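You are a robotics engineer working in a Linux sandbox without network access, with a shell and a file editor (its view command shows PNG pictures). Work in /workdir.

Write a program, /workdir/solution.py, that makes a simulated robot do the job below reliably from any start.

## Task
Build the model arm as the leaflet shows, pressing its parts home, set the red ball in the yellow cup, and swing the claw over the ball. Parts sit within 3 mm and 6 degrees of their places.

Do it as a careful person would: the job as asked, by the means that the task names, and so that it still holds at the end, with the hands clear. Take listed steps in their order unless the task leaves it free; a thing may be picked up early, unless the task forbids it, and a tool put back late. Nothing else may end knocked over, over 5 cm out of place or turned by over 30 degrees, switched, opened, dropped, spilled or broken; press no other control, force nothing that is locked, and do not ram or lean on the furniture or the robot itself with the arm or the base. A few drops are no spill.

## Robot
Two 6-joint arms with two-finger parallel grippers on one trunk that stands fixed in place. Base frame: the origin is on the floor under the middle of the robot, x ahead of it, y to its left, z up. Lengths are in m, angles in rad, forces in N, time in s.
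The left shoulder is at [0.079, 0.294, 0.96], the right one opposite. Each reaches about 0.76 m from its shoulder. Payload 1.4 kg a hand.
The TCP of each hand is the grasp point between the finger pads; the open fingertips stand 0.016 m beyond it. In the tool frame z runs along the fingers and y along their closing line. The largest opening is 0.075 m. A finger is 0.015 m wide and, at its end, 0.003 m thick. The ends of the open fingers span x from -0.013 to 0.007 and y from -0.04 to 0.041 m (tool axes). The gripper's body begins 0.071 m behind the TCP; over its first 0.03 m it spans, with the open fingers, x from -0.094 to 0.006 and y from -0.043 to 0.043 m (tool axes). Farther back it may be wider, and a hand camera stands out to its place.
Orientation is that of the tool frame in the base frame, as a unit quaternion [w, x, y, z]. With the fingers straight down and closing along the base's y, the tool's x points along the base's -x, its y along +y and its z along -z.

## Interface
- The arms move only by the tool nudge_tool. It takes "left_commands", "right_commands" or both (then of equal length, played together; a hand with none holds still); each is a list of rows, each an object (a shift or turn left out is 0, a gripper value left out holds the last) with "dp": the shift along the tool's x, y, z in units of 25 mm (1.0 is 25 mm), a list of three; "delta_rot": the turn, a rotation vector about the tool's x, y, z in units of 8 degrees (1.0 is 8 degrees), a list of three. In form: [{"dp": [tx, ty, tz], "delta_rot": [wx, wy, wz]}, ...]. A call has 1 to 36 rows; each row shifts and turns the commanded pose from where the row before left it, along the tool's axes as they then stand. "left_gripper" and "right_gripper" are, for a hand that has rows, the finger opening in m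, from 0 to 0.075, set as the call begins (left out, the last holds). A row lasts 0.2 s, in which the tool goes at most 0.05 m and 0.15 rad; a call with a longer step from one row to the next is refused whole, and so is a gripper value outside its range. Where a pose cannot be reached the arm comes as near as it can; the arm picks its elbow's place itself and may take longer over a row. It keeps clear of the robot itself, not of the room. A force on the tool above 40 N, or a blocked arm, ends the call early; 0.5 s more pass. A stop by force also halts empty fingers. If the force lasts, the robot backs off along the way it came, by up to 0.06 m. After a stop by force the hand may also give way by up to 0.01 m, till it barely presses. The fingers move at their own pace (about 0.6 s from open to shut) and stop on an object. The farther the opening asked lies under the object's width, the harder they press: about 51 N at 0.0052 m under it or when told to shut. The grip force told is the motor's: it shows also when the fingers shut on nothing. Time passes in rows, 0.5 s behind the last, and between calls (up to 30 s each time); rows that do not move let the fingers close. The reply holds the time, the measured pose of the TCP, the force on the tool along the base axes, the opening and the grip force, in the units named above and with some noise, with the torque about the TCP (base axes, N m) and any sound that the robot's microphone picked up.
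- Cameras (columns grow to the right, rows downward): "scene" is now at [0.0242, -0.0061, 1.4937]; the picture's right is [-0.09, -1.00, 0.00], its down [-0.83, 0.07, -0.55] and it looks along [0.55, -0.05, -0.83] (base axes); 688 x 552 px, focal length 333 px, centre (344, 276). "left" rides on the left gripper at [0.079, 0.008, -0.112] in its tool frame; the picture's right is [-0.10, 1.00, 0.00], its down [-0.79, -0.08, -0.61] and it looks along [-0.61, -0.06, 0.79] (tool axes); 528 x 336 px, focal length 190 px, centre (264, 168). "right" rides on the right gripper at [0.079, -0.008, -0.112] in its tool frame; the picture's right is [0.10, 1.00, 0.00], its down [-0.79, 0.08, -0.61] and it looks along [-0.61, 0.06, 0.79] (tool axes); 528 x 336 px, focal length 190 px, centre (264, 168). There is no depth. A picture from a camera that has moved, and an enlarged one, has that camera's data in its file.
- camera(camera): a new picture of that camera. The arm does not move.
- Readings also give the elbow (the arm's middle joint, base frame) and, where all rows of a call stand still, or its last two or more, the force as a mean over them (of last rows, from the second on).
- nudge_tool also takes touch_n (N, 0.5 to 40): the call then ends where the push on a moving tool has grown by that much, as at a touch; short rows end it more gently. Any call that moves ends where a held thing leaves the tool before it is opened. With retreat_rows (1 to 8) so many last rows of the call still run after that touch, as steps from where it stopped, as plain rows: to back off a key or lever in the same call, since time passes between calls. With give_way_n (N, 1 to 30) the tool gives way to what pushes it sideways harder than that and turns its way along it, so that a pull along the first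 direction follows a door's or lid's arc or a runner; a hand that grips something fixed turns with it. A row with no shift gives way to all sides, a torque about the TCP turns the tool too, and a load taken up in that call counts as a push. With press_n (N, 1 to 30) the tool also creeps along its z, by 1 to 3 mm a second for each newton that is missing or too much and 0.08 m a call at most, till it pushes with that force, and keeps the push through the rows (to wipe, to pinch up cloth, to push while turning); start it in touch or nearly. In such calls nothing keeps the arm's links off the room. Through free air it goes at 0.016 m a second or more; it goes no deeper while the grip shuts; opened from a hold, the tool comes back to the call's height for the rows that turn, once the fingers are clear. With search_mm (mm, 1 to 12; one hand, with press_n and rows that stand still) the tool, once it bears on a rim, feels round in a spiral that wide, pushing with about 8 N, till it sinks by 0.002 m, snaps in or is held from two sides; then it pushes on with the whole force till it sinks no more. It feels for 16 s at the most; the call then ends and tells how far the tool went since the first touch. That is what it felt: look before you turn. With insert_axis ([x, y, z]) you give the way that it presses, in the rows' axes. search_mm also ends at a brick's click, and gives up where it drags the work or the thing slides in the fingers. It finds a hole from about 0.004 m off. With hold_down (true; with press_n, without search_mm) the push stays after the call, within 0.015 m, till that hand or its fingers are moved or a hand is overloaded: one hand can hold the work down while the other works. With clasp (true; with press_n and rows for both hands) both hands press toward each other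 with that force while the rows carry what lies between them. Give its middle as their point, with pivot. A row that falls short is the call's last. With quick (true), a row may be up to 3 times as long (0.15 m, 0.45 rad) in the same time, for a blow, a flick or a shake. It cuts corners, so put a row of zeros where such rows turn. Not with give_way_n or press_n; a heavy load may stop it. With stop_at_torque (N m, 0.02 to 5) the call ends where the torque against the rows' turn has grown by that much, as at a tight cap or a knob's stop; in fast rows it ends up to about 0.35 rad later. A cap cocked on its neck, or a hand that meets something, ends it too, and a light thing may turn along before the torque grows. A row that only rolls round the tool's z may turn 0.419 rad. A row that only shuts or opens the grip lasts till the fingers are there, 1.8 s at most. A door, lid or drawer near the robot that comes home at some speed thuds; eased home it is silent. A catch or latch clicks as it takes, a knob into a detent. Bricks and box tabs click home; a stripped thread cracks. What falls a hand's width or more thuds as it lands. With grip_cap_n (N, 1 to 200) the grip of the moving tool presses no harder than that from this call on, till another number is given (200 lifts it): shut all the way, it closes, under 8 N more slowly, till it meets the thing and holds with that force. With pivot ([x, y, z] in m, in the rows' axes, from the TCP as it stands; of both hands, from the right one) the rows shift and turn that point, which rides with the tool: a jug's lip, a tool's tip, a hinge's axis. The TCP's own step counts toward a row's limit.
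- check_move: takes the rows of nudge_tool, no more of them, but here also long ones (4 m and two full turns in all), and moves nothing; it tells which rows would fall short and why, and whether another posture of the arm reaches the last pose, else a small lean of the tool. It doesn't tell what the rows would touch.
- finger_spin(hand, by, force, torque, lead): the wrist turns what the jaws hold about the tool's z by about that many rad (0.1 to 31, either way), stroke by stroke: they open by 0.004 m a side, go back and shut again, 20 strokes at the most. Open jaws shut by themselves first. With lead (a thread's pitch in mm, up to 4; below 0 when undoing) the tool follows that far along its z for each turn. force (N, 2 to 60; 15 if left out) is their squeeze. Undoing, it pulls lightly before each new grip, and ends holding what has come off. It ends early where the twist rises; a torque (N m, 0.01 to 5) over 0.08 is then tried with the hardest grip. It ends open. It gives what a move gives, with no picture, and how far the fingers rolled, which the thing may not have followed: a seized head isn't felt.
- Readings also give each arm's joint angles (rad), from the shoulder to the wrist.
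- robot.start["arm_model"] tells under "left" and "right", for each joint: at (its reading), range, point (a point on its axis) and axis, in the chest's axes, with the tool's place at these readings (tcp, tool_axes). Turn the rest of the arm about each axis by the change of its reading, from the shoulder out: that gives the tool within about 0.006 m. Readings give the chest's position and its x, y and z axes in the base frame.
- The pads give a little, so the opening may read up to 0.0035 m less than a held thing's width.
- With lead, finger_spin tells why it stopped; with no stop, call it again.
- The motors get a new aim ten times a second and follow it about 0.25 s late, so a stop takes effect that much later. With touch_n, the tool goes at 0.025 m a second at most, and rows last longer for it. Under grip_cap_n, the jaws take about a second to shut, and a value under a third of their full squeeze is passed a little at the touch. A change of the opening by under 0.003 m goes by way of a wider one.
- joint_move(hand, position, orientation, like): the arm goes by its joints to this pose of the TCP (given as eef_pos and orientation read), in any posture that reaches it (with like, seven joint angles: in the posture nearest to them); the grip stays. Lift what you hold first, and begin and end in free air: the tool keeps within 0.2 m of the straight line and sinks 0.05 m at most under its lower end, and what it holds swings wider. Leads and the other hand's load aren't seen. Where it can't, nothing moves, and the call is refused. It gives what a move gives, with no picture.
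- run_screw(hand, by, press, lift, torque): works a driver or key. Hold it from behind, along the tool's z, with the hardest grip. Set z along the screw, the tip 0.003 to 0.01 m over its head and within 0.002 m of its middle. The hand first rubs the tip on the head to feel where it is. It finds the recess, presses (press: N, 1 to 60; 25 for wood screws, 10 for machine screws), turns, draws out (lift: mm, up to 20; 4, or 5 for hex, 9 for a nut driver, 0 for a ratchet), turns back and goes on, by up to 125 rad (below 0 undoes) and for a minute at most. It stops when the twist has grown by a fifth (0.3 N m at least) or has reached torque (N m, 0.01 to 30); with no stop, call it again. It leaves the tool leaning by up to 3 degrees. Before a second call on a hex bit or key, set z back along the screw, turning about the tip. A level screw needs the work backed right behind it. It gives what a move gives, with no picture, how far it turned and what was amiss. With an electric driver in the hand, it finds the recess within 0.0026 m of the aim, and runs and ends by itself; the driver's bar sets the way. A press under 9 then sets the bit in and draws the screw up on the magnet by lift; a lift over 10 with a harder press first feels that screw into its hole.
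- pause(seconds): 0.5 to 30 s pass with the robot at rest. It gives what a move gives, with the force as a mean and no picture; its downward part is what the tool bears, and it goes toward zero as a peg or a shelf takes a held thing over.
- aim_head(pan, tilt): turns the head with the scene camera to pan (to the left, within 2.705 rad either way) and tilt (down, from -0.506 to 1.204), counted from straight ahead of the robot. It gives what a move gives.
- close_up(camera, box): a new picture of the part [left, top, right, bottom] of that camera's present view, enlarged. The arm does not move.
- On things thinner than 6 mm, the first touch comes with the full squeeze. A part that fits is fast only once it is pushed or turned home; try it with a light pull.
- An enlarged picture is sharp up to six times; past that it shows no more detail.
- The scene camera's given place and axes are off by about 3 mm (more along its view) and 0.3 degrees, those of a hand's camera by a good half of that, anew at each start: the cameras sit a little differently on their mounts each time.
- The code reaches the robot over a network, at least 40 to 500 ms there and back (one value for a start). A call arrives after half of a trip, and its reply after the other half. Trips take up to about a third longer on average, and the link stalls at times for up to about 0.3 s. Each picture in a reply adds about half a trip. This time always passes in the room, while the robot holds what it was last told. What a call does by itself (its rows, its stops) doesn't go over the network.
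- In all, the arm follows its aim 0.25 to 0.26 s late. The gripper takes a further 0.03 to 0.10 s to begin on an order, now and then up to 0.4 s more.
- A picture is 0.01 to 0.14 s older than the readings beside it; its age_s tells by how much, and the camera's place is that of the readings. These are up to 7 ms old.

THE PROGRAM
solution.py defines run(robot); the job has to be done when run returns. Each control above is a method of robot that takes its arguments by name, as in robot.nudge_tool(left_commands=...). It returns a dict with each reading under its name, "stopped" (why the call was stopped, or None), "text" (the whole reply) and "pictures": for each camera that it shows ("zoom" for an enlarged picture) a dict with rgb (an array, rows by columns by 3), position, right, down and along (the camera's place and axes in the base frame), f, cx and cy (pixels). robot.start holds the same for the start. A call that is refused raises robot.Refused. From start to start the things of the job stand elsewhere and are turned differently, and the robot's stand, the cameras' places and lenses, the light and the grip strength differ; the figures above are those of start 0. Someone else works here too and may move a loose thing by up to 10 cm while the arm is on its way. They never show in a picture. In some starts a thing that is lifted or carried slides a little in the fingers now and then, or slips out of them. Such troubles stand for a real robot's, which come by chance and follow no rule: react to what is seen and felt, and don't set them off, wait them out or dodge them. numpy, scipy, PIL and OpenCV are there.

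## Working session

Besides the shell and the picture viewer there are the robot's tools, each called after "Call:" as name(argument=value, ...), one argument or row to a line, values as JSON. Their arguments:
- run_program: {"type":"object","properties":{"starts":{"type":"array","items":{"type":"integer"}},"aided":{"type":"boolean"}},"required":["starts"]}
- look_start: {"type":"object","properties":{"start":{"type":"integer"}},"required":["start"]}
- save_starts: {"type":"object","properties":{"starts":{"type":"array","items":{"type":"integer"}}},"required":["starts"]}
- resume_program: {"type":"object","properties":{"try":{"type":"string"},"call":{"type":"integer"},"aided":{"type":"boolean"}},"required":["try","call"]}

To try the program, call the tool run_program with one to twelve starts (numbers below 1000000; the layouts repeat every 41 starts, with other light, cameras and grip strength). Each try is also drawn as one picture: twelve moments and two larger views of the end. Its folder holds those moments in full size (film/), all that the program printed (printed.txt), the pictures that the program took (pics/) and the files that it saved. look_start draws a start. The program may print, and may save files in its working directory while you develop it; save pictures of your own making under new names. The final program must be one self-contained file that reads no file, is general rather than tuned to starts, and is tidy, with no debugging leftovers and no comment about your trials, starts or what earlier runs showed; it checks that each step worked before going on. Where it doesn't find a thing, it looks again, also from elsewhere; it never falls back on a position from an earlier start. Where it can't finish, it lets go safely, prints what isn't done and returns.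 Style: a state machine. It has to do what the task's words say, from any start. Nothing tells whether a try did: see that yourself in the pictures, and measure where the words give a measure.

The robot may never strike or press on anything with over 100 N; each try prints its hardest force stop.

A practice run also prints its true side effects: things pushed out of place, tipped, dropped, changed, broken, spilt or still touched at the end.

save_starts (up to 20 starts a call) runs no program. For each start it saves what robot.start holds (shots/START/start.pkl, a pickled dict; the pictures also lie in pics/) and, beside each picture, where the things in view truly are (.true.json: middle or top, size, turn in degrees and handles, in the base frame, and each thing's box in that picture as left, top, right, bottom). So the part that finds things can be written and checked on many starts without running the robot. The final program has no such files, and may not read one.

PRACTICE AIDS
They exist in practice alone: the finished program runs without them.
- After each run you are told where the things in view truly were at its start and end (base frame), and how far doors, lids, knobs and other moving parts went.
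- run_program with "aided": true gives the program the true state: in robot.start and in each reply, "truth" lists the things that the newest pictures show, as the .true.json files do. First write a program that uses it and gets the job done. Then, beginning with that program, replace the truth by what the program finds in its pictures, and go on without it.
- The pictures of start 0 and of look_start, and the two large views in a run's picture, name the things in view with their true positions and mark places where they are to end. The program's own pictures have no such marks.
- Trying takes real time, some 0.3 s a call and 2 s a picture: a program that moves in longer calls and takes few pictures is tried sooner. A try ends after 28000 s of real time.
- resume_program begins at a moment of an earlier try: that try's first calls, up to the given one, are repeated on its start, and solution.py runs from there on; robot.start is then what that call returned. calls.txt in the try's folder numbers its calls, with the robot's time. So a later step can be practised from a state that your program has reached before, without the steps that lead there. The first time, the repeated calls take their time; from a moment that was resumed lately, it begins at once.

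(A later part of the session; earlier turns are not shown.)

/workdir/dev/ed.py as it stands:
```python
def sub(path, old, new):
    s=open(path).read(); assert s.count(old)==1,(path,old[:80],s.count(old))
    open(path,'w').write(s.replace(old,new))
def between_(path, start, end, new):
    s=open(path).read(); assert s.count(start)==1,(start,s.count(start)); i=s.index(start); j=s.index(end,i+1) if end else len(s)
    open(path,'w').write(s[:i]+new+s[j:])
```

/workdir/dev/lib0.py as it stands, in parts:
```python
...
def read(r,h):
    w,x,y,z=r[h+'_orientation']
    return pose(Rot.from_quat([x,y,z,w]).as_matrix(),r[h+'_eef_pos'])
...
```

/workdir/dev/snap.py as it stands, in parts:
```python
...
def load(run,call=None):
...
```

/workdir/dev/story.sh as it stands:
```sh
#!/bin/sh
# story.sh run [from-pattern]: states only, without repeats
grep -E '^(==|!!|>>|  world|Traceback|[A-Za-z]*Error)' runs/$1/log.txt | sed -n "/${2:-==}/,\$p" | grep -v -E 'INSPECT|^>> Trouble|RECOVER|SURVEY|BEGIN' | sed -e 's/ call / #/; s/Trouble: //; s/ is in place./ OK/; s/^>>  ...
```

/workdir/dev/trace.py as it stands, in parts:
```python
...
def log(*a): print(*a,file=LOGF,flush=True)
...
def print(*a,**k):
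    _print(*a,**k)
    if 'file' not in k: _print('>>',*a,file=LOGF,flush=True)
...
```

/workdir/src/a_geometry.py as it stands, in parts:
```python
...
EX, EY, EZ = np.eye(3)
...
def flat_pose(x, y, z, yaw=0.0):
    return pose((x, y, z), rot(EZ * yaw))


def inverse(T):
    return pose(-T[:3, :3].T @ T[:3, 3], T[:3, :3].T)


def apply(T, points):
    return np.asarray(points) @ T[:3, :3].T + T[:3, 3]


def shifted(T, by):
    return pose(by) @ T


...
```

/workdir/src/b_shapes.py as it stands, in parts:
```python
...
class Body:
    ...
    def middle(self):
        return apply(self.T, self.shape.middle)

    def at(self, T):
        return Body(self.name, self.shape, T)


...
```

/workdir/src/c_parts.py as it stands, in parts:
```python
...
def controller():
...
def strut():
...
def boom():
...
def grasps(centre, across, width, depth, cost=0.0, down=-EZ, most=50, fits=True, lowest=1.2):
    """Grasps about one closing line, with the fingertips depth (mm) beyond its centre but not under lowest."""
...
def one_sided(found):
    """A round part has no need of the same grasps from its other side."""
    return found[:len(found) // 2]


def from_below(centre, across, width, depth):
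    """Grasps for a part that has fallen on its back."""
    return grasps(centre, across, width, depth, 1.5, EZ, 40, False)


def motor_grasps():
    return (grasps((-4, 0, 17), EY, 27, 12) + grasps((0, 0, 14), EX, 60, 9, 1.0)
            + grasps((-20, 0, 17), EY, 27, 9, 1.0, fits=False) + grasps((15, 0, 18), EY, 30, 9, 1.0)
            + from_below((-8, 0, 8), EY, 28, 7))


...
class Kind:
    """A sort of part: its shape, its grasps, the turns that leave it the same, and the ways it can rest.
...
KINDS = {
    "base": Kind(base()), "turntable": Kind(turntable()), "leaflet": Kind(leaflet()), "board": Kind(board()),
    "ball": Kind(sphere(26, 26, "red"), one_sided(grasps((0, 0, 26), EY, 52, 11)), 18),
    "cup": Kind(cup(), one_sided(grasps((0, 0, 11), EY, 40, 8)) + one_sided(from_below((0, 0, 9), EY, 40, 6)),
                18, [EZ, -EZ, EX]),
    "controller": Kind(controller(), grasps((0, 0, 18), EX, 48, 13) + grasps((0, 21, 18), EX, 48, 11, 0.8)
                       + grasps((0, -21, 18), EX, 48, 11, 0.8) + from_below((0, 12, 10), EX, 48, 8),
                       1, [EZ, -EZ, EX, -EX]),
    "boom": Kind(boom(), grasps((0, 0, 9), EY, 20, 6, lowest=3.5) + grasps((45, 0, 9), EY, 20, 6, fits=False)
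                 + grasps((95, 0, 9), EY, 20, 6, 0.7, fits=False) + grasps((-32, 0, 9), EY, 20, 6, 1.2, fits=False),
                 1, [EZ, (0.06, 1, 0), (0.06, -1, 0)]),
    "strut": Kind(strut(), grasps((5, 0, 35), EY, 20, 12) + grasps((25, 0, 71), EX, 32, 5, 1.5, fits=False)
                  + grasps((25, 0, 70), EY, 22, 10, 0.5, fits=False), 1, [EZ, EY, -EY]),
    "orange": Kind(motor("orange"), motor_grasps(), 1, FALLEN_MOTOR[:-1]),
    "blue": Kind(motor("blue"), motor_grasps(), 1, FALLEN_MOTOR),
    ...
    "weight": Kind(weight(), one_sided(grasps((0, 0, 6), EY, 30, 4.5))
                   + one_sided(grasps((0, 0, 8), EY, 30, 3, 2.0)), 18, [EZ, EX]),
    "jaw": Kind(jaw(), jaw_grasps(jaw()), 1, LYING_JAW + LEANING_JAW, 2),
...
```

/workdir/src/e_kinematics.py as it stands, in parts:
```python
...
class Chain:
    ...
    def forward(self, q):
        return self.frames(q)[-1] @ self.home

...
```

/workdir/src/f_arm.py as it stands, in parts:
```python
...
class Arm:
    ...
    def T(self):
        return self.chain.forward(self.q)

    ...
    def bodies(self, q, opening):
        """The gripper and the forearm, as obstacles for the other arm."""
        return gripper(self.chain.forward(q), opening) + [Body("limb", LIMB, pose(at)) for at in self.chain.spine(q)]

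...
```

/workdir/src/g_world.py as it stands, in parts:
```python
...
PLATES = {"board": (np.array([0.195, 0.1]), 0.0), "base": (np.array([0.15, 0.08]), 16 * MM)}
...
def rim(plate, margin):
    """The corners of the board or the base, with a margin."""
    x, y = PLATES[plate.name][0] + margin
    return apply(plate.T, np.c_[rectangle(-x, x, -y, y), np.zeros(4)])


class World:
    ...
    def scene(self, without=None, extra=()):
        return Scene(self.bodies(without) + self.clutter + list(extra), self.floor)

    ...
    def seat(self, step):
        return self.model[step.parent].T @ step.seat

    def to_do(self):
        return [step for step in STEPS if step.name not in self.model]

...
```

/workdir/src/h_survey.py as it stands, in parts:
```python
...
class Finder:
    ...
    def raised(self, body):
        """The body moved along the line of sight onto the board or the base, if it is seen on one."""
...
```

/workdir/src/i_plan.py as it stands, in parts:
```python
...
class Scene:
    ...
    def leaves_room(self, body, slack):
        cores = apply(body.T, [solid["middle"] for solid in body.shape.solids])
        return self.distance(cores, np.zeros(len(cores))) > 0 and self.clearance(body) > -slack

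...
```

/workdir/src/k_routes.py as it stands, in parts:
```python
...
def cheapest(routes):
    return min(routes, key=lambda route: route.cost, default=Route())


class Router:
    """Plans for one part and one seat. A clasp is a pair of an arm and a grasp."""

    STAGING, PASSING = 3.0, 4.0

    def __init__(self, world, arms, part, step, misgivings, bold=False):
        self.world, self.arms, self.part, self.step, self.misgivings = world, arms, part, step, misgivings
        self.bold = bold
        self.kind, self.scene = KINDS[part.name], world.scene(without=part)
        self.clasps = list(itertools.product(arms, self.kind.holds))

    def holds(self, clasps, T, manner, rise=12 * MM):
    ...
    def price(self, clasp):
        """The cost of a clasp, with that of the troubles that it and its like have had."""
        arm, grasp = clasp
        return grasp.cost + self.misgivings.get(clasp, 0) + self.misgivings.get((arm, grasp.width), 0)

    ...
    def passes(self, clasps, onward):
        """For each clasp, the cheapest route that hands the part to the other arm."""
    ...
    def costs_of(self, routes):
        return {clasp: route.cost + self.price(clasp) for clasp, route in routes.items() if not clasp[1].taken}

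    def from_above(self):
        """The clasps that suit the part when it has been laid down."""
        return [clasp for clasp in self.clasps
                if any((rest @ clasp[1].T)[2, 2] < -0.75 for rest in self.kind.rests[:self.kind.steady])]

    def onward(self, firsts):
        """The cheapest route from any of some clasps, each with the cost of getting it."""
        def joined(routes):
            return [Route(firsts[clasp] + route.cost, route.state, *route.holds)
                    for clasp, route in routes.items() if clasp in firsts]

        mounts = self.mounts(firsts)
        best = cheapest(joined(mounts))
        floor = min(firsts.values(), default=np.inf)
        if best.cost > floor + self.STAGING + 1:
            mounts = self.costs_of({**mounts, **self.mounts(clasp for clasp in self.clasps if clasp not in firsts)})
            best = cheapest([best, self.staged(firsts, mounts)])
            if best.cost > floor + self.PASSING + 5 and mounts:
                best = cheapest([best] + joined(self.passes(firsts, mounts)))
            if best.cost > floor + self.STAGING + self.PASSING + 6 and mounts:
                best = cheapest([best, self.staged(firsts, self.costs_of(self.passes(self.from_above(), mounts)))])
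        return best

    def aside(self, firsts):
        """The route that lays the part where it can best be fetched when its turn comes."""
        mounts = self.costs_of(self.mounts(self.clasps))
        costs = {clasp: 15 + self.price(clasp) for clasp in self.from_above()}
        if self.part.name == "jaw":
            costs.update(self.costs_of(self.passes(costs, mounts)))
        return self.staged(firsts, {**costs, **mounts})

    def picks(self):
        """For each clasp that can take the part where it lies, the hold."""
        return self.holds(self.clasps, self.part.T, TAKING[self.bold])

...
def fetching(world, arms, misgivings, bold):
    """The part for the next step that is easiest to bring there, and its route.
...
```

```bash
cd /workdir && export OMP_NUM_THREADS=1 OPENBLAS_NUM_THREADS=1 && cat > dev/t_drop.py <<'E'
# t_drop.py seed n [kinds]: drop the carried part at random, see if there is a route
exec(open('dev/snap.py').read().split("if __name__")[0])
import re,random
def cases():
    out=[]
    for f in sorted(glob.glob('runs/03[01]_*/log.txt')):
        for l in open(f):
            m=re.match(r'== \d+ call (\d+) MOUNT (\w+)',l)
            if m: out.append((f.split('/')[1],int(m[1]),m[2]))
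    return out
def dropped(case,seed):
    run,call,kind=case; rng=np.random.default_rng(seed); w,arms=load(run,call); arm=[a for a in arms if a.load]
    if not arm: return None
    arm=arm[0]; part=arm.load; start=(arm.chain.forward(arm.q))[:3,3] if hasattr(arm,'q') else arm.T[:3,3]
    w.carried.remove(part); arm.load=None; K=KINDS[part.name]; seat=w.seat(w.to_do()[0])[:3,3]; sc=w.scene()
    for a in arms: a.failures=0
    for _ in range(300):
        xy=(start+(seat-start)*rng.uniform(0,1))[:2]+rng.normal(0,.025,2); ri=rng.integers(min(len(K.rests),3 if part.name in('blue','green','orange') else 4))
        z=w.floor
        for p in w.bodies():
            if p.name in PLATES and (np.abs(apply(inverse(p.T),np.r_[xy,0])[:2])<PLATES[p.name][0]).all(): z=p.T[2,3]+PLATES[p.name][1]
        b=part.at(flat_pose(0,0,0,rng.uniform(0,6.28))@K.rests[ri]); b.T=shifted(b.T,np.r_[xy-b.middle[:2],z])
        if sc.leaves_room(b.at(raised(b.T,.003)),0.0005): break
    else: return None
    w.loose.append(b); return w,arms,b,ri
if __name__=='__main__':
    seed,n=int(sys.argv[1]),int(sys.argv[2]); C=[c for c in cases() if len(sys.argv)<4 or c[2] in sys.argv[3:]]
    for s in range(seed,seed+n):
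        c=random.Random(s).choice(C); d=dropped(c,s)
        if not d: continue
        w,arms,b,ri=d; t=time.time(); w.loose=[x for x in w.loose if x is b or x.name!=b.name or 0]; 
        P=[len(Router(w,arms,b,w.to_do()[0],{},bold).picks()) for bold in(False,True)]
        part,r=fetching(w,arms,{},False)
        if r.cost>16: r=min(r,fetching(w,arms,{},True)[1],key=lambda r:r.cost)
        print(s,c[0],c[1],b.name,'rest',ri,(b.middle*1000).round(),'picks',P,'cost %.1f'%r.cost,r.state and r.state.name,'%.0fs'%(time.time()-t),flush=True)
E
grep -h "^==" runs/031_start55/log.txt | head -5; (timeout 540 python3 dev/t_drop.py 0 150 > /tmp/da.txt 2>&1 & timeout 540 python3 dev/t_drop.py 1000 150 > /tmp/db.txt 2>&1; wait); cat > dev/dsum.py <<'E'
import sys,re,collections
D=collections.defaultdict(list)
for f in sys.argv[1:]:
    for l in open(f):
        m=re.match(r'(\d+) \S+ \d+ (\w+) rest (\d+) .*picks \[(\d+), (\d+)\] cost (\S+) (\S+) (\d+)s',l)
        if m: D[m[2] if m[2] not in('blue','green','orange') else 'motor',int(m[3])].append((float(m[6]),int(m[5]),int(m[1]),int(m[8])))
        else: print(l.rstrip()[:200])
for k in sorted(D):
    v=D[k]; print(k,len(v),'none',[x[2] for x in v if x[0]==float('inf') and x[1]==0],'noroute',[x[2] for x in v if x[0]==float('inf') and x[1]],'tmax',max(x[3] for x in v))
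print(sum(x[0]==float('inf') for v in D.values() for x in v),'of',sum(map(len,D.values())))
E
python3 dev/dsum.py /tmp/da.txt /tmp/db.txt
```

```text
== 0 call 0 BEGIN  
== 0 call 3 SURVEY  
== 0 call 12 PICK cup R(444,104,5)t30/g58 c0.4 route 1.4
== 53 call 27 MOUNT cup R(408,-389,17)t30/g58 c0.2 route 0.2
== 74 call 41 INSPECT  
('ball', 0) 5 none [] noroute [] tmax 5
('boom', 0) 4 none [] noroute [] tmax 2
('boom', 1) 2 none [1023, 1042] noroute [] tmax 0
('boom', 2) 2 none [1036, 1037] noroute [] tmax 0
('controller', 1) 3 none [] noroute [] tmax 9
('controller', 2) 2 none [23, 1005] noroute [] tmax 0
('controller', 3) 3 none [0, 1012, 1047] noroute [] tmax 0
('cup', 2) 3 none [] noroute [1026] tmax 4
('jaw', 0) 5 none [] noroute [] tmax 54
('jaw', 1) 5 none [] noroute [] tmax 96
('jaw', 2) 4 none [] noroute [] tmax 42
('jaw', 3) 4 none [] noroute [] tmax 64
('motor', 0) 15 none [] noroute [] tmax 31
('motor', 1) 7 none [15, 1017, 1054] noroute [] tmax 30
('motor', 2) 7 none [1015, 1032, 1060] noroute [1004] tmax 22
('strut', 0) 5 none [] noroute [] tmax 5
('strut', 1) 2 none [1001, 1019] noroute [] tmax 0
('strut', 2) 2 none [18] noroute [] tmax 1
('weight', 0) 8 none [] noroute [] tmax 5
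('weight', 1) 14 none [7, 1018, 1056] noroute [] tmax 10
23 of 102
```

```bash
cd /workdir && export OMP_NUM_THREADS=1 OPENBLAS_NUM_THREADS=1 && cat > /tmp/e1.py <<'E'
exec(open('dev/ed.py').read())
p='src/c_parts.py'
sub(p,'''def motor_grasps():
    return (grasps((-4, 0, 17), EY, 27, 12) + grasps((0, 0, 14), EX, 60, 9, 1.0)
            + grasps((-20, 0, 17), EY, 27, 9, 1.0, fits=False) + grasps((15, 0, 18), EY, 30, 9, 1.0)
            + from_below((-8, 0, 8), EY, 28, 7))
''','''def from_sides(centres, across, width, depth, way=EY):
    """Grasps for a part that has fallen on a side, so that way or its opposite points down."""
    return [grasp for centre in centres for side in (1, -1)
            for grasp in grasps(centre, across, width, depth, 1.5, side * way, 40, False)]


def motor_grasps():
    return (grasps((-4, 0, 17), EY, 27, 12) + grasps((0, 0, 14), EX, 60, 9, 1.0)
            + grasps((-20, 0, 17), EY, 27, 9, 1.0, fits=False) + grasps((15, 0, 18), EY, 30, 9, 1.0)
            + from_below((-8, 0, 8), EY, 28, 7) + from_sides([(x, 0, 16) for x in (-22, 0, 22)], EZ, 32, 6))


def controller_grasps():
    return (grasps((0, 0, 18), EX, 48, 13) + grasps((0, 21, 18), EX, 48, 11, 0.8)
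            + grasps((0, -21, 18), EX, 48, 11, 0.8) + from_below((0, 12, 10), EX, 48, 8)
            + from_sides([(0, y, 16) for y in (-22, 22)], EZ, 32, 2, EX))


def boom_grasps():
    return (grasps((0, 0, 9), EY, 20, 6, lowest=3.5) + grasps((45, 0, 9), EY, 20, 6, fits=False)
            + grasps((95, 0, 9), EY, 20, 6, 0.7, fits=False) + grasps((-32, 0, 9), EY, 20, 6, 1.2, fits=False)
            + from_sides([(x, 0, 8) for x in (60, 95)], EZ, 16, 7))


def strut_grasps():
    return (grasps((5, 0, 35), EY, 20, 12) + grasps((25, 0, 71), EX, 32, 5, 1.5, fits=False)
            + grasps((25, 0, 70), EY, 22, 10, 0.5, fits=False) + from_sides([(0, 0, 6.5)], EX, 48, 6)
            + from_sides([(1.5, 0, 29), (12.5, 0, 47)], (58, 0, -36.4), 18.6, 6))


def round_grasps(diameter, height, depth):
    """Grasps across the faces of a round part that stands on its rim."""
    return one_sided(one_sided(from_sides([(0, 0, height / 2)], EZ, height, depth, EX)))
''')
sub(p,'''    "controller": Kind(controller(), grasps((0, 0, 18), EX, 48, 13) + grasps((0, 21, 18), EX, 48, 11, 0.8)
                       + grasps((0, -21, 18), EX, 48, 11, 0.8) + from_below((0, 12, 10), EX, 48, 8),
                       1, [EZ, -EZ, EX, -EX]),
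    "boom": Kind(boom(), grasps((0, 0, 9), EY, 20, 6, lowest=3.5) + grasps((45, 0, 9), EY, 20, 6, fits=False)
                 + grasps((95, 0, 9), EY, 20, 6, 0.7, fits=False) + grasps((-32, 0, 9), EY, 20, 6, 1.2, fits=False),
                 1, [EZ, (0.06, 1, 0), (0.06, -1, 0)]),
    "strut": Kind(strut(), grasps((5, 0, 35), EY, 20, 12) + grasps((25, 0, 71), EX, 32, 5, 1.5, fits=False)
                  + grasps((25, 0, 70), EY, 22, 10, 0.5, fits=False), 1, [EZ, EY, -EY]),
''','''    "controller": Kind(controller(), controller_grasps(), 1, [EZ, -EZ, EX, -EX]),
    "boom": Kind(boom(), boom_grasps(), 1, [EZ, (0.06, 1, 0), (0.06, -1, 0)]),
    "strut": Kind(strut(), strut_grasps(), 1, [EZ, EY, -EY]),
''')
sub(p,'''one_sided(from_below((0, 0, 9), EY, 40, 6)),
                18, [EZ, -EZ, EX]),''','''one_sided(from_below((0, 0, 9), EY, 40, 6))
                + on_rim(20, 4), 18, [EZ, -EZ, EX]),''')
sub(p,'''one_sided(grasps((0, 0, 8), EY, 30, 3, 2.0)), 18''','''one_sided(grasps((0, 0, 8), EY, 30, 3, 2.0)) + on_rim(11, 2), 18''')
sub(p,'''def round_grasps(diameter, height, depth):
    """Grasps across the faces of a round part that stands on its rim."""
    return one_sided(one_sided(from_sides([(0, 0, height / 2)], EZ, height, depth, EX)))
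''','''def on_rim(height, depth):
    """Grasps across the faces of a round part that stands on its rim."""
    return [grasp for side in (1, -1) for grasp in grasps((0, 0, height / 2), EZ, height, depth, 1.5, side * EX, 0, False)]
''')
p='src/k_routes.py'
sub(p,'''    STAGING, PASSING = 3.0, 4.0''','''    STAGING, PASSING, DETOUR = 3.0, 4.0, 15.0''')
sub(p,'''    def from_above(self):
        """The clasps that suit the part when it has been laid down."""
        return [clasp for clasp in self.clasps
                if any((rest @ clasp[1].T)[2, 2] < -0.75 for rest in self.kind.rests[:self.kind.steady])]
''','''    def is_from_above(self, clasp):
        return any((rest @ clasp[1].T)[2, 2] < -0.75 for rest in self.kind.rests[:self.kind.steady])

    def from_above(self):
        """The clasps that suit the part when it has been laid down, with a guess at the cost of going on from them."""
        return {clasp: self.DETOUR + self.price(clasp) for clasp in filter(self.is_from_above, self.clasps)}
''')
sub(p,'''self.costs_of(self.passes(self.from_above(), mounts)))])
        return best
''','''self.costs_of(self.passes(self.from_above(), mounts)))])
            if not best.state and mounts:
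                best = cheapest(joined(self.passes(itertools.filterfalse(self.is_from_above, firsts), self.from_above())))
        return best
''')
sub(p,'''        costs = {clasp: 15 + self.price(clasp) for clasp in self.from_above()}
''','''        costs = self.from_above()
''')
E
python3 /tmp/e1.py && python3 - <<'E'
exec(open('dev/vis.py').read())
for k,v in KINDS.items(): print(k,len(v.holds),sum(abs(g.T[2,2])<1e-6 for g in v.holds))
E
python3 dev/snap.py 031_start55:106; grep -h -v "^$" /tmp/da.txt /tmp/db.txt | grep "cost inf" | awk '{print $1}' | tr '\n' ' '
```

```text
base 0 0
turntable 0 0
leaflet 0 0
board 0 0
ball 13 0
cup 26 4
controller 168 72
boom 159 66
strut 142 8
orange 166 44
blue 230 108
green 230 108
weight 30 4
jaw 238 54
## 031_start55:106
blue motor seat [ 358. -301.  758.] bias [array([ 0. , -0.2, -0.1,  1.1,  0.3,  0.1]), array([ 0.3,  0.2,  0.8, -1.8,  1. ,  1.2])]
  part [ 396. -302.  773.] up [ 0. -1. -0.] picks l 0 best 99.0 r 49 best 1.6 | mounts l 0 best 99.0 r 39 best 0.1 | route 22.2 30s
0 7 15 18 23 1001 1004 1005 1012 1015 1017 1018 1019 1023 1026 1032 1036 1037 1042 1047 1054 1056 1060 
```

```bash
cd /workdir && export OMP_NUM_THREADS=1 OPENBLAS_NUM_THREADS=1 && python3 - <<'E'
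s=open('dev/t_drop.py').read()
s=s.replace("seed,n=int(sys.argv[1]),int(sys.argv[2]); C=","seeds=eval(sys.argv[1]); C=").replace("len(sys.argv)<4 or c[2] in sys.argv[3:]","len(sys.argv)<3 or c[2] in sys.argv[2:]").replace("for s in range(seed,seed+n):","for s in seeds:")
open('dev/t_drop.py','w').write(s)
E
(timeout 570 python3 dev/t_drop.py "0,7,15,18,23,1001,1004,1005,1012,1015,1017" > /tmp/dc.txt 2>&1 & timeout 570 python3 dev/t_drop.py "1018,1019,1023,1026,1032,1036,1037,1042,1047,1054,1056,1060" > /tmp/dd.txt 2>&1; wait); cat /tmp/dc.txt /tmp/dd.txt
```

```text
0 031_start52 113 controller rest 3 [418.  22. 764.] picks [34, 45] cost 8.6 PICK 6s
7 031_start46 261 weight rest 1 [505. 130. 764.] picks [6, 6] cost 9.9 PICK 21s
15 030_start50 359 green rest 1 [429. 138. 758.] picks [60, 66] cost 9.5 PICK 25s
18 030_start47 160 strut rest 2 [519. -28. 762.] picks [15, 24] cost 8.7 PICK 4s
23 031_start42 133 controller rest 2 [ 435. -302.  762.] picks [14, 16] cost 21.0 PICK 27s
1001 030_start121 202 strut rest 1 [601. 201. 756.] picks [8, 12] cost 9.1 PICK 2s
1004 031_start53 427 green rest 2 [470.  93. 764.] picks [54, 64] cost 10.3 PICK 16s
1005 031_start59 120 controller rest 2 [513. -69. 771.] picks [12, 19] cost 11.7 PICK 2s
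1012 031_start48 104 controller rest 3 [398. -43. 771.] picks [13, 33] cost 7.5 PICK 3s
1015 030_start43 221 orange rest 2 [565.  38. 765.] picks [0, 4] cost 15.5 PICK 3s
1017 031_start59 88 blue rest 1 [461. -65. 762.] picks [59, 65] cost 10.1 PICK 6s
1018 031_start52 247 weight rest 1 [ 382. -116.  766.] picks [0, 0] cost inf None 2s
1019 030_start117 239 strut rest 1 [410. -94. 748.] picks [23, 32] cost 13.3 PICK 4s
1023 031_start59 316 boom rest 1 [534. -43. 764.] picks [7, 7] cost 9.0 PICK 2s
1026 030_start117 26 cup rest 2 [ 406. -172.  756.] picks [8, 8] cost 9.0 PICK 2s
1032 031_start52 137 orange rest 2 [448. 128. 755.] picks [20, 27] cost 7.7 PICK 6s
1036 031_start53 326 boom rest 2 [533. 121. 766.] picks [7, 7] cost 10.9 PICK 2s
1037 030_start41 225 boom rest 2 [517. -16. 767.] picks [11, 19] cost 7.9 PICK 2s
1042 030_start54 279 boom rest 1 [401. 140. 757.] picks [10, 15] cost 6.6 PICK 2s
1047 030_start41 136 controller rest 3 [532. 300. 774.] picks [13, 17] cost 9.1 PICK 3s
1054 030_start44 93 blue rest 1 [ 384. -109.  761.] picks [19, 26] cost 8.9 PICK 6s
1056 030_start43 442 weight rest 1 [511. -73. 765.] picks [4, 4] cost 9.8 PICK 11s
1060 030_start54 162 orange rest 2 [475. 159. 755.] picks [10, 11] cost 11.3 PICK 4s
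```

```bash
cd /workdir && sh dev/story.sh 031_start60 "lower count" | head -40; echo; sh dev/story.sh 031_start88 "controller is" | head -30; echo;  sh dev/story.sh 031_start88 "left jaw is" | head -30; echo; sh dev/story.sh 031_start48 "blue motor is" | head -30; cat dev/mount.sh
```

```text
   ok lower counterweight OK
== 665 #391 PICK weight L(580,83,5)t50/g48 c0.7 route 3.0
== 692 #404 MOUNT weight L(523,-160,162)t55/g48 c0.3 route 0.3
!! the upper counterweight does not go home
  world leaf(725,66,131) boar(540,179,33) ball(570,-422,26) gree(479,48,20) jaw(549,27,40) jaw(603,26,40) missing [] swing 55.1
== 871 #535 MOUNT weight L(523,-159,162)t55/g48 c0.3 route 7.3
!! the upper counterweight does not go home
  world leaf(725,66,131) boar(540,179,34) ball(569,-422,26) gree(478,48,20) jaw(549,27,40) jaw(603,27,40) missing [] swing 55.1
== 1076 #674 MOUNT weight L(523,-160,162)t56/g48 c0.3 route 28.3
!! the upper counterweight does not go home
  world leaf(725,66,131) boar(540,179,34) ball(569,-422,26) gree(479,48,20) jaw(549,27,40) jaw(603,26,40) missing [] swing 54.9
== 1266 #794 STAGE weight L(552,143,13)t28/g48 c0.1 route 0.1
!! the weight does not show as it was seen
  world leaf(725,66,131) boar(539,179,34) ball(569,-422,26) gree(478,48,20) jaw(549,27,40) jaw(603,26,40) weig(547,151,11) missing [] swing 55.0
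== 1310 #820 PICK weight R(547,151,6)t50/g48 c0.4 route 2.7
== 1346 #834 MOUNT weight R(523,-160,162)t49/g48 c0.2 route 0.2
   ok upper counterweight OK
== 1371 #853 PICK green R(478,48,5)t30/g45 c0.2 route 1.5
== 1392 #865 MOUNT green R(581,-200,151)t30/g45 c0.6 route 0.6
   ok green motor OK
== 1436 #898 SWING  R(564,-188,135)t34/g42 c0.1 route 2.4
== 1474 #918 PICK jaw R(589,26,58)t44/g42 c0.2 route 1.9
== 1510 #936 MOUNT jaw R(637,-305,151)t47/g42 c0.4 route 0.4
   ok left jaw OK
== 1638 #1025 PICK jaw R(562,27,58)t41/g42 c0.1 route 1.5
== 1667 #1042 MOUNT jaw R(615,-318,151)t38/g42 c0.1 route 0.2
   ok right jaw OK
== 1691 #1059 SWING  R(557,-195,135)t34/g42 c0.2 route 0.8
== 1719 #1073 PICK ball R(569,-422,-0)t20/g70 c0.0 route 0.4
== 1739 #1086 MOUNT ball R(544,-334,32)t20/g70 c0.0 route 0.0
   ok ball OK
== 1755 #1098 SWING  R(564,-189,135)t33/g43 c0.3 route 1.2
== 1792 #1118 VERIFY  
   ok model is built, and the claw stands 0.6 degrees off the cup.
  world leaf(725,66,131) boar(536,178,34) missing [] swing -0.6
>> calls 1129, time 1798, cpu 256

   ok controller OK
== 294 #151 PICK orange R(433,132,5)t30/g75 c0.5 route 2.5
== 332 #166 MOUNT orange R(455,-254,28)t30/g75 c0.2 route 0.2
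!! the right arm was stopped: stopped in row 9 (right hand): the held thing left the tool; the commanded pose is now the measured one
  world leaf(630,-31,132) boar(434,70,34) ball(429,-512,26) boom(368,140,27) stru(503,-9,48) gree(370,-25,21) weig(435,-45,11) weig(586,217,6) jaw(561,-325,10) jaw(523,-8
== 347 #180 PICK orange L(425,127,6)t50/g45 c0.3 route 2.8
== 393 #196 MOUNT orange L(454,-254,28)t50/g45 c0.3 route 0.3
!! the left arm was stopped: stopped in row 2 (left hand): the arm was blocked; the commanded pose is now the measured one
  world leaf(630,-32,132) boar(434,70,34) ball(429,-512,26) boom(368,140,27) stru(503,-9,48) gree(370,-25,21) weig(435,-45,11) weig(586,217,6) jaw(561,-325,10) jaw(523,-8
== 453 #240 STAGE orange L(392,-100,6)t51/g45 c0.7 route 4.2
== 488 #254 PICK orange R(394,-95,5)t0/g45 c0.2 route 0.3
== 530 #271 MOUNT orange R(454,-254,28)t0/g45 c0.1 route 0.1
   ok orange motor OK
== 554 #288 PICK strut R(507,-16,5)t40/g38L c1.7 route 3.0
== 585 #302 MOUNT strut R(454,-254,60)t38/g38 c0.1 route 0.1
   ok strut OK
== 665 #350 PICK boom L(366,181,5)t0/g38 c0.3 route 4.1
== 702 #365 STAGE boom L(403,96,6)t1/g38 c0.2 route 3.8
== 727 #379 PICK boom R(401,96,7)t19/g38 c0.0 route 0.4
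== 766 #396 MOUNT boom R(474,-269,135)t20/g38 c0.1 route 0.1
   ok boom OK
== 793 #413 PICK weight R(435,-45,5)t10/g48 c0.5 route 0.7
== 828 #425 MOUNT weight R(434,-238,151)t10/g48 c0.1 route 0.1
   ok lower counterweight OK
== 855 #441 PICK weight L(586,217,0)t30/g48 c1.1 route 5.6
== 906 #459 STAGE weight L(452,0,6)t30/g48 c0.1 route 3.6
== 926 #471 PICK weight R(454,-0,6)t10/g48 c0.4 route 0.5
== 964 #485 MOUNT weight R(434,-238,162)t10/g48 c0.1 route 0.1
   ok upper counterweight OK
== 983 #498 PICK green R(370,-25,5)t20/g75 c0.1 route 1.6

   ok left jaw OK
== 1306 #620 PICK jaw R(518,-63,14)t19/g34L c5.1 route 7.0
== 1333 #633 MOUNT jaw R(491,-410,151)t45/g42 c0.2 route 0.2
!! the right arm was stopped: stopped in row 9 (right hand): the held thing left the tool; the commanded pose is now the measured one
  world leaf(630,-31,132) boar(436,69,34) ball(429,-512,26) jaw(529,-61,30) missing [] swing 19.6
== 1346 #647 PICK jaw L(534,-83,32)t58/g25 c0.4 route 10.2
!! the left hand stays 8 mm short of the jaw
  world leaf(630,-31,132) boar(436,69,34) ball(429,-512,26) jaw(528,-58,30) missing [] swing 19.7
== 1416 #673 EXAMINE  
  world leaf(630,-31,132) boar(436,69,34) ball(429,-512,26) jaw(528,-58,30) missing [] swing 19.7
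== 1433 #679 PICK jaw L(534,-80,32)t53/g24 c0.3 route 10.7
== 1476 #692 HAND_OVER jaw L(394,70,160)t57/g18 c0.0 R(394,70,160)t84/g42 c0.0 route 7.5
== 1512 #711 MOUNT jaw R(489,-411,151)t20/g42 c0.4 route 0.8
   ok right jaw OK
== 1548 #733 SWING  R(462,-278,135)t20/g42 c0.1 route 0.6
== 1587 #753 PICK ball R(429,-512,-0)t0/g70 c0.0 route 0.1
== 1606 #766 MOUNT ball R(447,-414,31)t0/g70 c0.0 route 0.0
   ok ball OK
== 1627 #782 SWING  R(474,-269,135)t20/g42 c0.1 route 0.5
== 1664 #802 VERIFY  
   ok model is built, and the claw stands 0.3 degrees off the cup.
  world leaf(630,-32,132) boar(436,69,34) missing [] swing -0.3
>> calls 813, time 1671, cpu 592

   ok blue motor OK
== 131 #72 PICK controller L(468,223,5)t50/g66 c0.2 route 3.3
!! the left arm was stopped: stopped in row 10 (left hand): the held thing left the tool; the commanded pose is now the measured one
  world leaf(628,-31,131) boar(431,73,34) ball(587,-505,26) boom(368,146,27) stru(499,40,48) oran(432,135,26) gree(362,-19,20) weig(443,-27,11) weig(323,-357,6) jaw(417,5
== 164 #95 PICK controller L(465,224,5)t50/g66 c0.2 route 4.5
== 190 #104 MOUNT controller L(439,-180,16)t51/g66 c0.5 route 0.5
   ok controller OK
== 225 #127 PICK orange R(432,135,5)t30/g75 c0.3 route 2.3
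== 265 #145 MOUNT orange R(439,-254,28)t32/g75 c0.4 route 0.4
   ok orange motor OK
== 306 #174 PICK strut R(499,48,5)t12/g38L c3.9 route 3.9
!! the right fingers shut to 27 mm on the strut
  world leaf(628,-31,131) boar(431,73,34) ball(587,-505,26) boom(368,146,27) stru(502,40,47) gree(362,-19,20) weig(443,-27,11) weig(323,-357,6) jaw(417,55,16) jaw(581,-34
== 339 #198 EXAMINE  
  world leaf(628,-31,131) boar(431,73,34) ball(587,-505,26) boom(368,146,27) gree(362,-19,20) weig(443,-27,11) weig(323,-357,6) jaw(417,55,16) jaw(581,-346,10) stru(502,4
== 353 #204 PICK strut L(502,49,6)t20/g38 c0.1 route 5.2
== 378 #217 STAGE strut L(384,-81,6)t20/g38 c0.1 route 4.8
== 396 #227 PICK strut R(384,-80,5)t10/g38 c0.0 route 1.2
== 427 #241 MOUNT strut R(439,-254,60)t10/g38 c0.1 route 0.1
   ok strut OK
== 446 #254 PICK boom L(368,187,5)t0/g38 c0.2 route 4.3
== 483 #271 STAGE boom L(378,102,6)t1/g38 c0.3 route 4.2
== 504 #282 PICK boom R(378,103,6)t10/g38 c0.1 route 0.2
== 534 #295 MOUNT boom R(460,-268,135)t10/g38 c0.1 route 0.1
   ok boom OK
== 552 #305 PICK weight R(323,-357,0)t10/g48 c0.5 route 0.7
== 578 #317 MOUNT weight R(419,-239,151)t11/g48 c0.1 route 0.1
   ok lower counterweight OK
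== 603 #334 PICK weight R(443,-27,5)t10/g48 c0.5 route 0.6
== 625 #344 MOUNT weight R(419,-239,162)t10/g48 c0.0 route 0.0
#!/bin/sh
# mount.sh RUN CALL : compact story of one mount
awk -v c="call $2 MOUNT" 'index($0,c){p=1;print;next} p&&/^==/{exit} p' runs/$1/log.txt | grep -v "fit#" | cut -c1-150 | awk '/seat:|^      |==|!!|heard|is_fast|grip_an/' | sed 's/^.*heard/ heard/; s/^.*\(go<is_fast\|go<grip_anew\).*miss/ \1/; /relax<is_fast/d; /play.*grip_an/d' | tr '\n' ';' | sed 's/  */ /g; s/part-point//g; s/seat: part is off/\n OFF/g; s/press /p/g; s/lean /l/g; s/wiggle /w/g; s/ N / /g; s/swing [-0-9.]* //g' | cut -c1-${W:-260}; echo
```

```bash
cd /workdir && W=330 sh dev/mount.sh 031_start60 404 | head -34; awk 'index($0,"call 404 MOUNT"){p=1} p&&/call 535/{exit} p' runs/031_start60/log.txt | grep "fit#" | head -24 | cut -c1-130
```

```text
== 692 call 404 MOUNT weight L(523,-160,162)t55/g48 c0.3 route 0.3; 
 OFF [-6.3 -2.9 51.4 | 0.9 0.8 -0.0] grip [-8.2 0.4 0.8 | -0.5 -4.7 0.0]; 
 OFF [-2.0 -2.2 17.6 | 0.5 0.6 -0.0] grip [-8.3 0.4 0.8 | -0.2 -5.3 0.0]; 
 OFF [-0.5 -0.6 19.8 | 0.6 0.7 -0.0] grip [-8.5 1.2 0.7 | 0.2 -5.4 0.1]; l1.0  [-0.9 -0.6 13.6]; l3.0  [-1. -1.2 13.6]; w1.2  [-0.9 -1.2 14.5]; w2.4  [-1.5 1. 14.1]; 
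 OFF [-1.7 1.3 13.9 | 0.1 0.2 -0.0] grip [-8.5 1.3 0.7 | 0.1 -5.3 0.1]; 
 OFF [-2.7 2.3 17.9 | 0.4 0.6 -0.0] grip [-8.5 1.2 0.7 | 0.0 -5.3 0.1]; 
 OFF [-0.3 0.0 21.8 | -0.5 0.1 -0.0] grip [-8.4 1.4 0.7 | 0.2 -5.4 0.1]; l1.0  [ 0.1 -0.3 13.7]; l3.0  [ 0.6 -0.3 13.7]; w1.2  [-0.8 0.2 13.9]; w2.4  [-0.7 -0. 14.1]; 
 OFF [-0.6 1.0 14.0 | 0.4 -0.2 -0.0] grip [-8.4 1.4 0.7 | 0.1 -5.3 0.1]; 
 OFF [-2.0 2.8 21.4 | 0.7 0.1 -0.0] grip [-8.5 1.2 0.7 | 0.0 -5.4 0.1]; 
 OFF [3.7 1.4 25.4 | -0.6 -1.1 0.0] grip [-8.2 0.3 0.8 | -0.1 -5.0 0.0]; 
 OFF [1.1 -1.1 25.5 | -0.7 -0.4 0.0] grip [-8.4 1.1 0.8 | 0.2 -5.3 0.1]; l1.0  [-0.3 -0.7 14. ]; l3.0  [-0.3 -1.4 14.1]; w1.2  [ 2.4 0.4 14.5]; w2.4  [ 1.5 -1.5 14.5]; 
 OFF [2.4 -1.6 14.3 | -0.1 -0.0 0.0] grip [-8.4 0.7 0.8 | 0.1 -5.2 0.1]; 
 OFF [0.2 0.4 22.5 | 0.2 0.0 -0.0] grip [-8.4 0.8 0.8 | 0.0 -5.3 0.1]; 
 OFF [-0.9 -0.5 22.3 | -0.5 0.8 -0.0] grip [-8.4 0.5 0.8 | 0.0 -5.3 0.0]; l1.0  [ 0.5 0.1 13.4]; l3.0  [-0.2 -0.5 13.5]; w1.2  [ 1.6 -1.5 14.4]; w2.4  [ 1.8 -1.9 14.4]; 
 OFF [-0.3 -2.1 14.1 | 0.0 0.2 -0.0] grip [-8.5 1.2 0.7 | 0.1 -5.3 0.1]; 
 OFF [-0.5 -1.8 19.5 | 0.1 0.6 -0.0] grip [-8.5 1.2 0.7 | 0.2 -5.4 0.1]; 
 OFF [2.0 2.3 23.0 | 0.3 0.1 -0.0] grip [-8.3 0.2 0.9 | 0.1 -5.1 0.0]; l1.0  [-0.3 -1. 13.7]; l3.0  [ 0.4 -0.8 13.4]; w1.2  [ 2.5 0.6 14.3]; w2.4  [ 3.4 0.5 14.3]; 
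 OFF [0.6 -0.6 13.9 | 0.1 -0.1 0.0] grip [-8.4 1.6 0.8 | 0.2 -5.1 0.1]; 
 OFF [0.6 1.2 23.3 | 0.4 -0.1 -0.0] grip [-8.4 0.5 0.8 | -0.0 -5.2 0.0]; 
 OFF [0.7 -0.8 24.3 | 0.3 -0.6 0.0] grip [-8.3 0.6 0.8 | 0.1 -5.2 0.0]; 
 OFF [0.2 -2.6 25.8 | 0.5 -1.3 0.0] grip [-8.4 0.6 0.8 | 0.1 -5.3 0.0]; 
 OFF [-1.2 -3.7 19.3 | -0.6 0.6 -0.0] grip [-8.3 0.3 0.8 | -0.1 -5.2 0.0]; 
 OFF [0.2 -1.4 24.1 | -0.2 -0.3 0.0] grip [-8.3 0.4 0.8 | -0.1 -5.0 0.0]; l1.0  [-1.2 -0.6 13.9]; l3.0  [-0.3 0.1 13.9]; w1.2  [-1.1 1.6 14.4]; w2.4  [-1.7 0.1 14.4]; 
 OFF [-0.9 -0.6 13.9 | 0.7 0.4 -0.0] grip [-8.5 1.0 0.8 | 0.2 -5.3 0.1];!! Trouble: the upper counterweight does not go home;

     fit#96/638 find_load weight [-0.8 -0.5 0.0 | 0.3 -0.2 -0.1] m0.79 n61
     fit#96/639 find_load weight [-0.7 -0.3 0.5 | 0.4 0.1 -0.1] m0.89 n62
     fit#96/640 find_load weight [-0.8 0.7 -0.2 | 0.0 -0.2 -0.0] m0.84 n61
     fit#96/641 find_self 5 [1.3 -0.4 0.1 | -0.1 -0.1 0.4] m0.91 n293
     fit#96/642 find_tower 5 [0.6 0.9 1.1 | 0.1 -0.1 -0.2] m0.70 n691
     fit#96/643 find_self 9 [-0.0 1.6 1.7 | 0.1 0.0 -0.1] m0.77 n980
     fit#96/644 find_seat boom [0.3 -0.2 0.1 | 0.0 -0.0 0.0] m0.69 n473
     fit#97/645 find_load weight [-0.7 -0.6 0.1 | 0.6 0.4 -0.1] m0.78 n62
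     fit#97/646 find_load weight [0.5 -1.3 0.3 | 0.3 0.4 -0.0] m0.83 n61
     fit#97/647 find_load weight [-0.6 -0.9 -0.3 | -0.3 -0.1 -0.1] m0.85 n59
     fit#97/648 find_self 9 [1.3 0.8 0.5 | 0.1 -0.3 0.1] m0.72 n571
     fit#97/649 find_seat boom [0.1 -0.1 -0.0 | -0.0 -0.0 -0.0] m0.73 n429
     fit#98/650 find_load weight [-1.3 -1.3 0.2 | 0.5 0.8 -0.1] m0.76 n59
     fit#98/651 find_load weight [0.5 -0.9 0.3 | 0.3 0.6 -0.0] m0.74 n60
     fit#98/652 find_load weight [-0.0 0.1 -0.3 | -0.2 0.0 0.0] m0.81 n59
     fit#98/653 find_self 9 [0.1 0.0 -0.3 | 0.0 -0.0 0.1] m0.73 n567
     fit#98/654 find_seat boom [0.2 -0.2 -0.1 | -0.0 -0.1 0.0] m0.74 n430
     fit#99/655 find_load weight [-1.4 -1.3 0.2 | 0.5 0.6 -0.2] m0.83 n59
     fit#99/656 find_self 9 [-0.8 -1.3 -0.1 | -0.1 -0.0 -0.2] m0.74 n563
     fit#99/657 find_seat boom [0.1 -0.1 0.0 | 0.1 -0.0 -0.0] m0.76 n420
     fit#100/658 find_load weight [-1.3 -1.2 0.1 | 0.5 0.6 -0.1] m0.82 n59
     fit#100/659 find_load weight [0.6 -1.0 0.3 | 0.3 0.4 -0.0] m0.81 n60
     fit#100/660 find_load weight [0.1 -0.1 -0.4 | -0.2 -0.1 0.0] m0.83 n59
     fit#100/661 find_self 9 [0.5 0.6 0.4 | 0.0 -0.1 0.2] m0.73 n568
```

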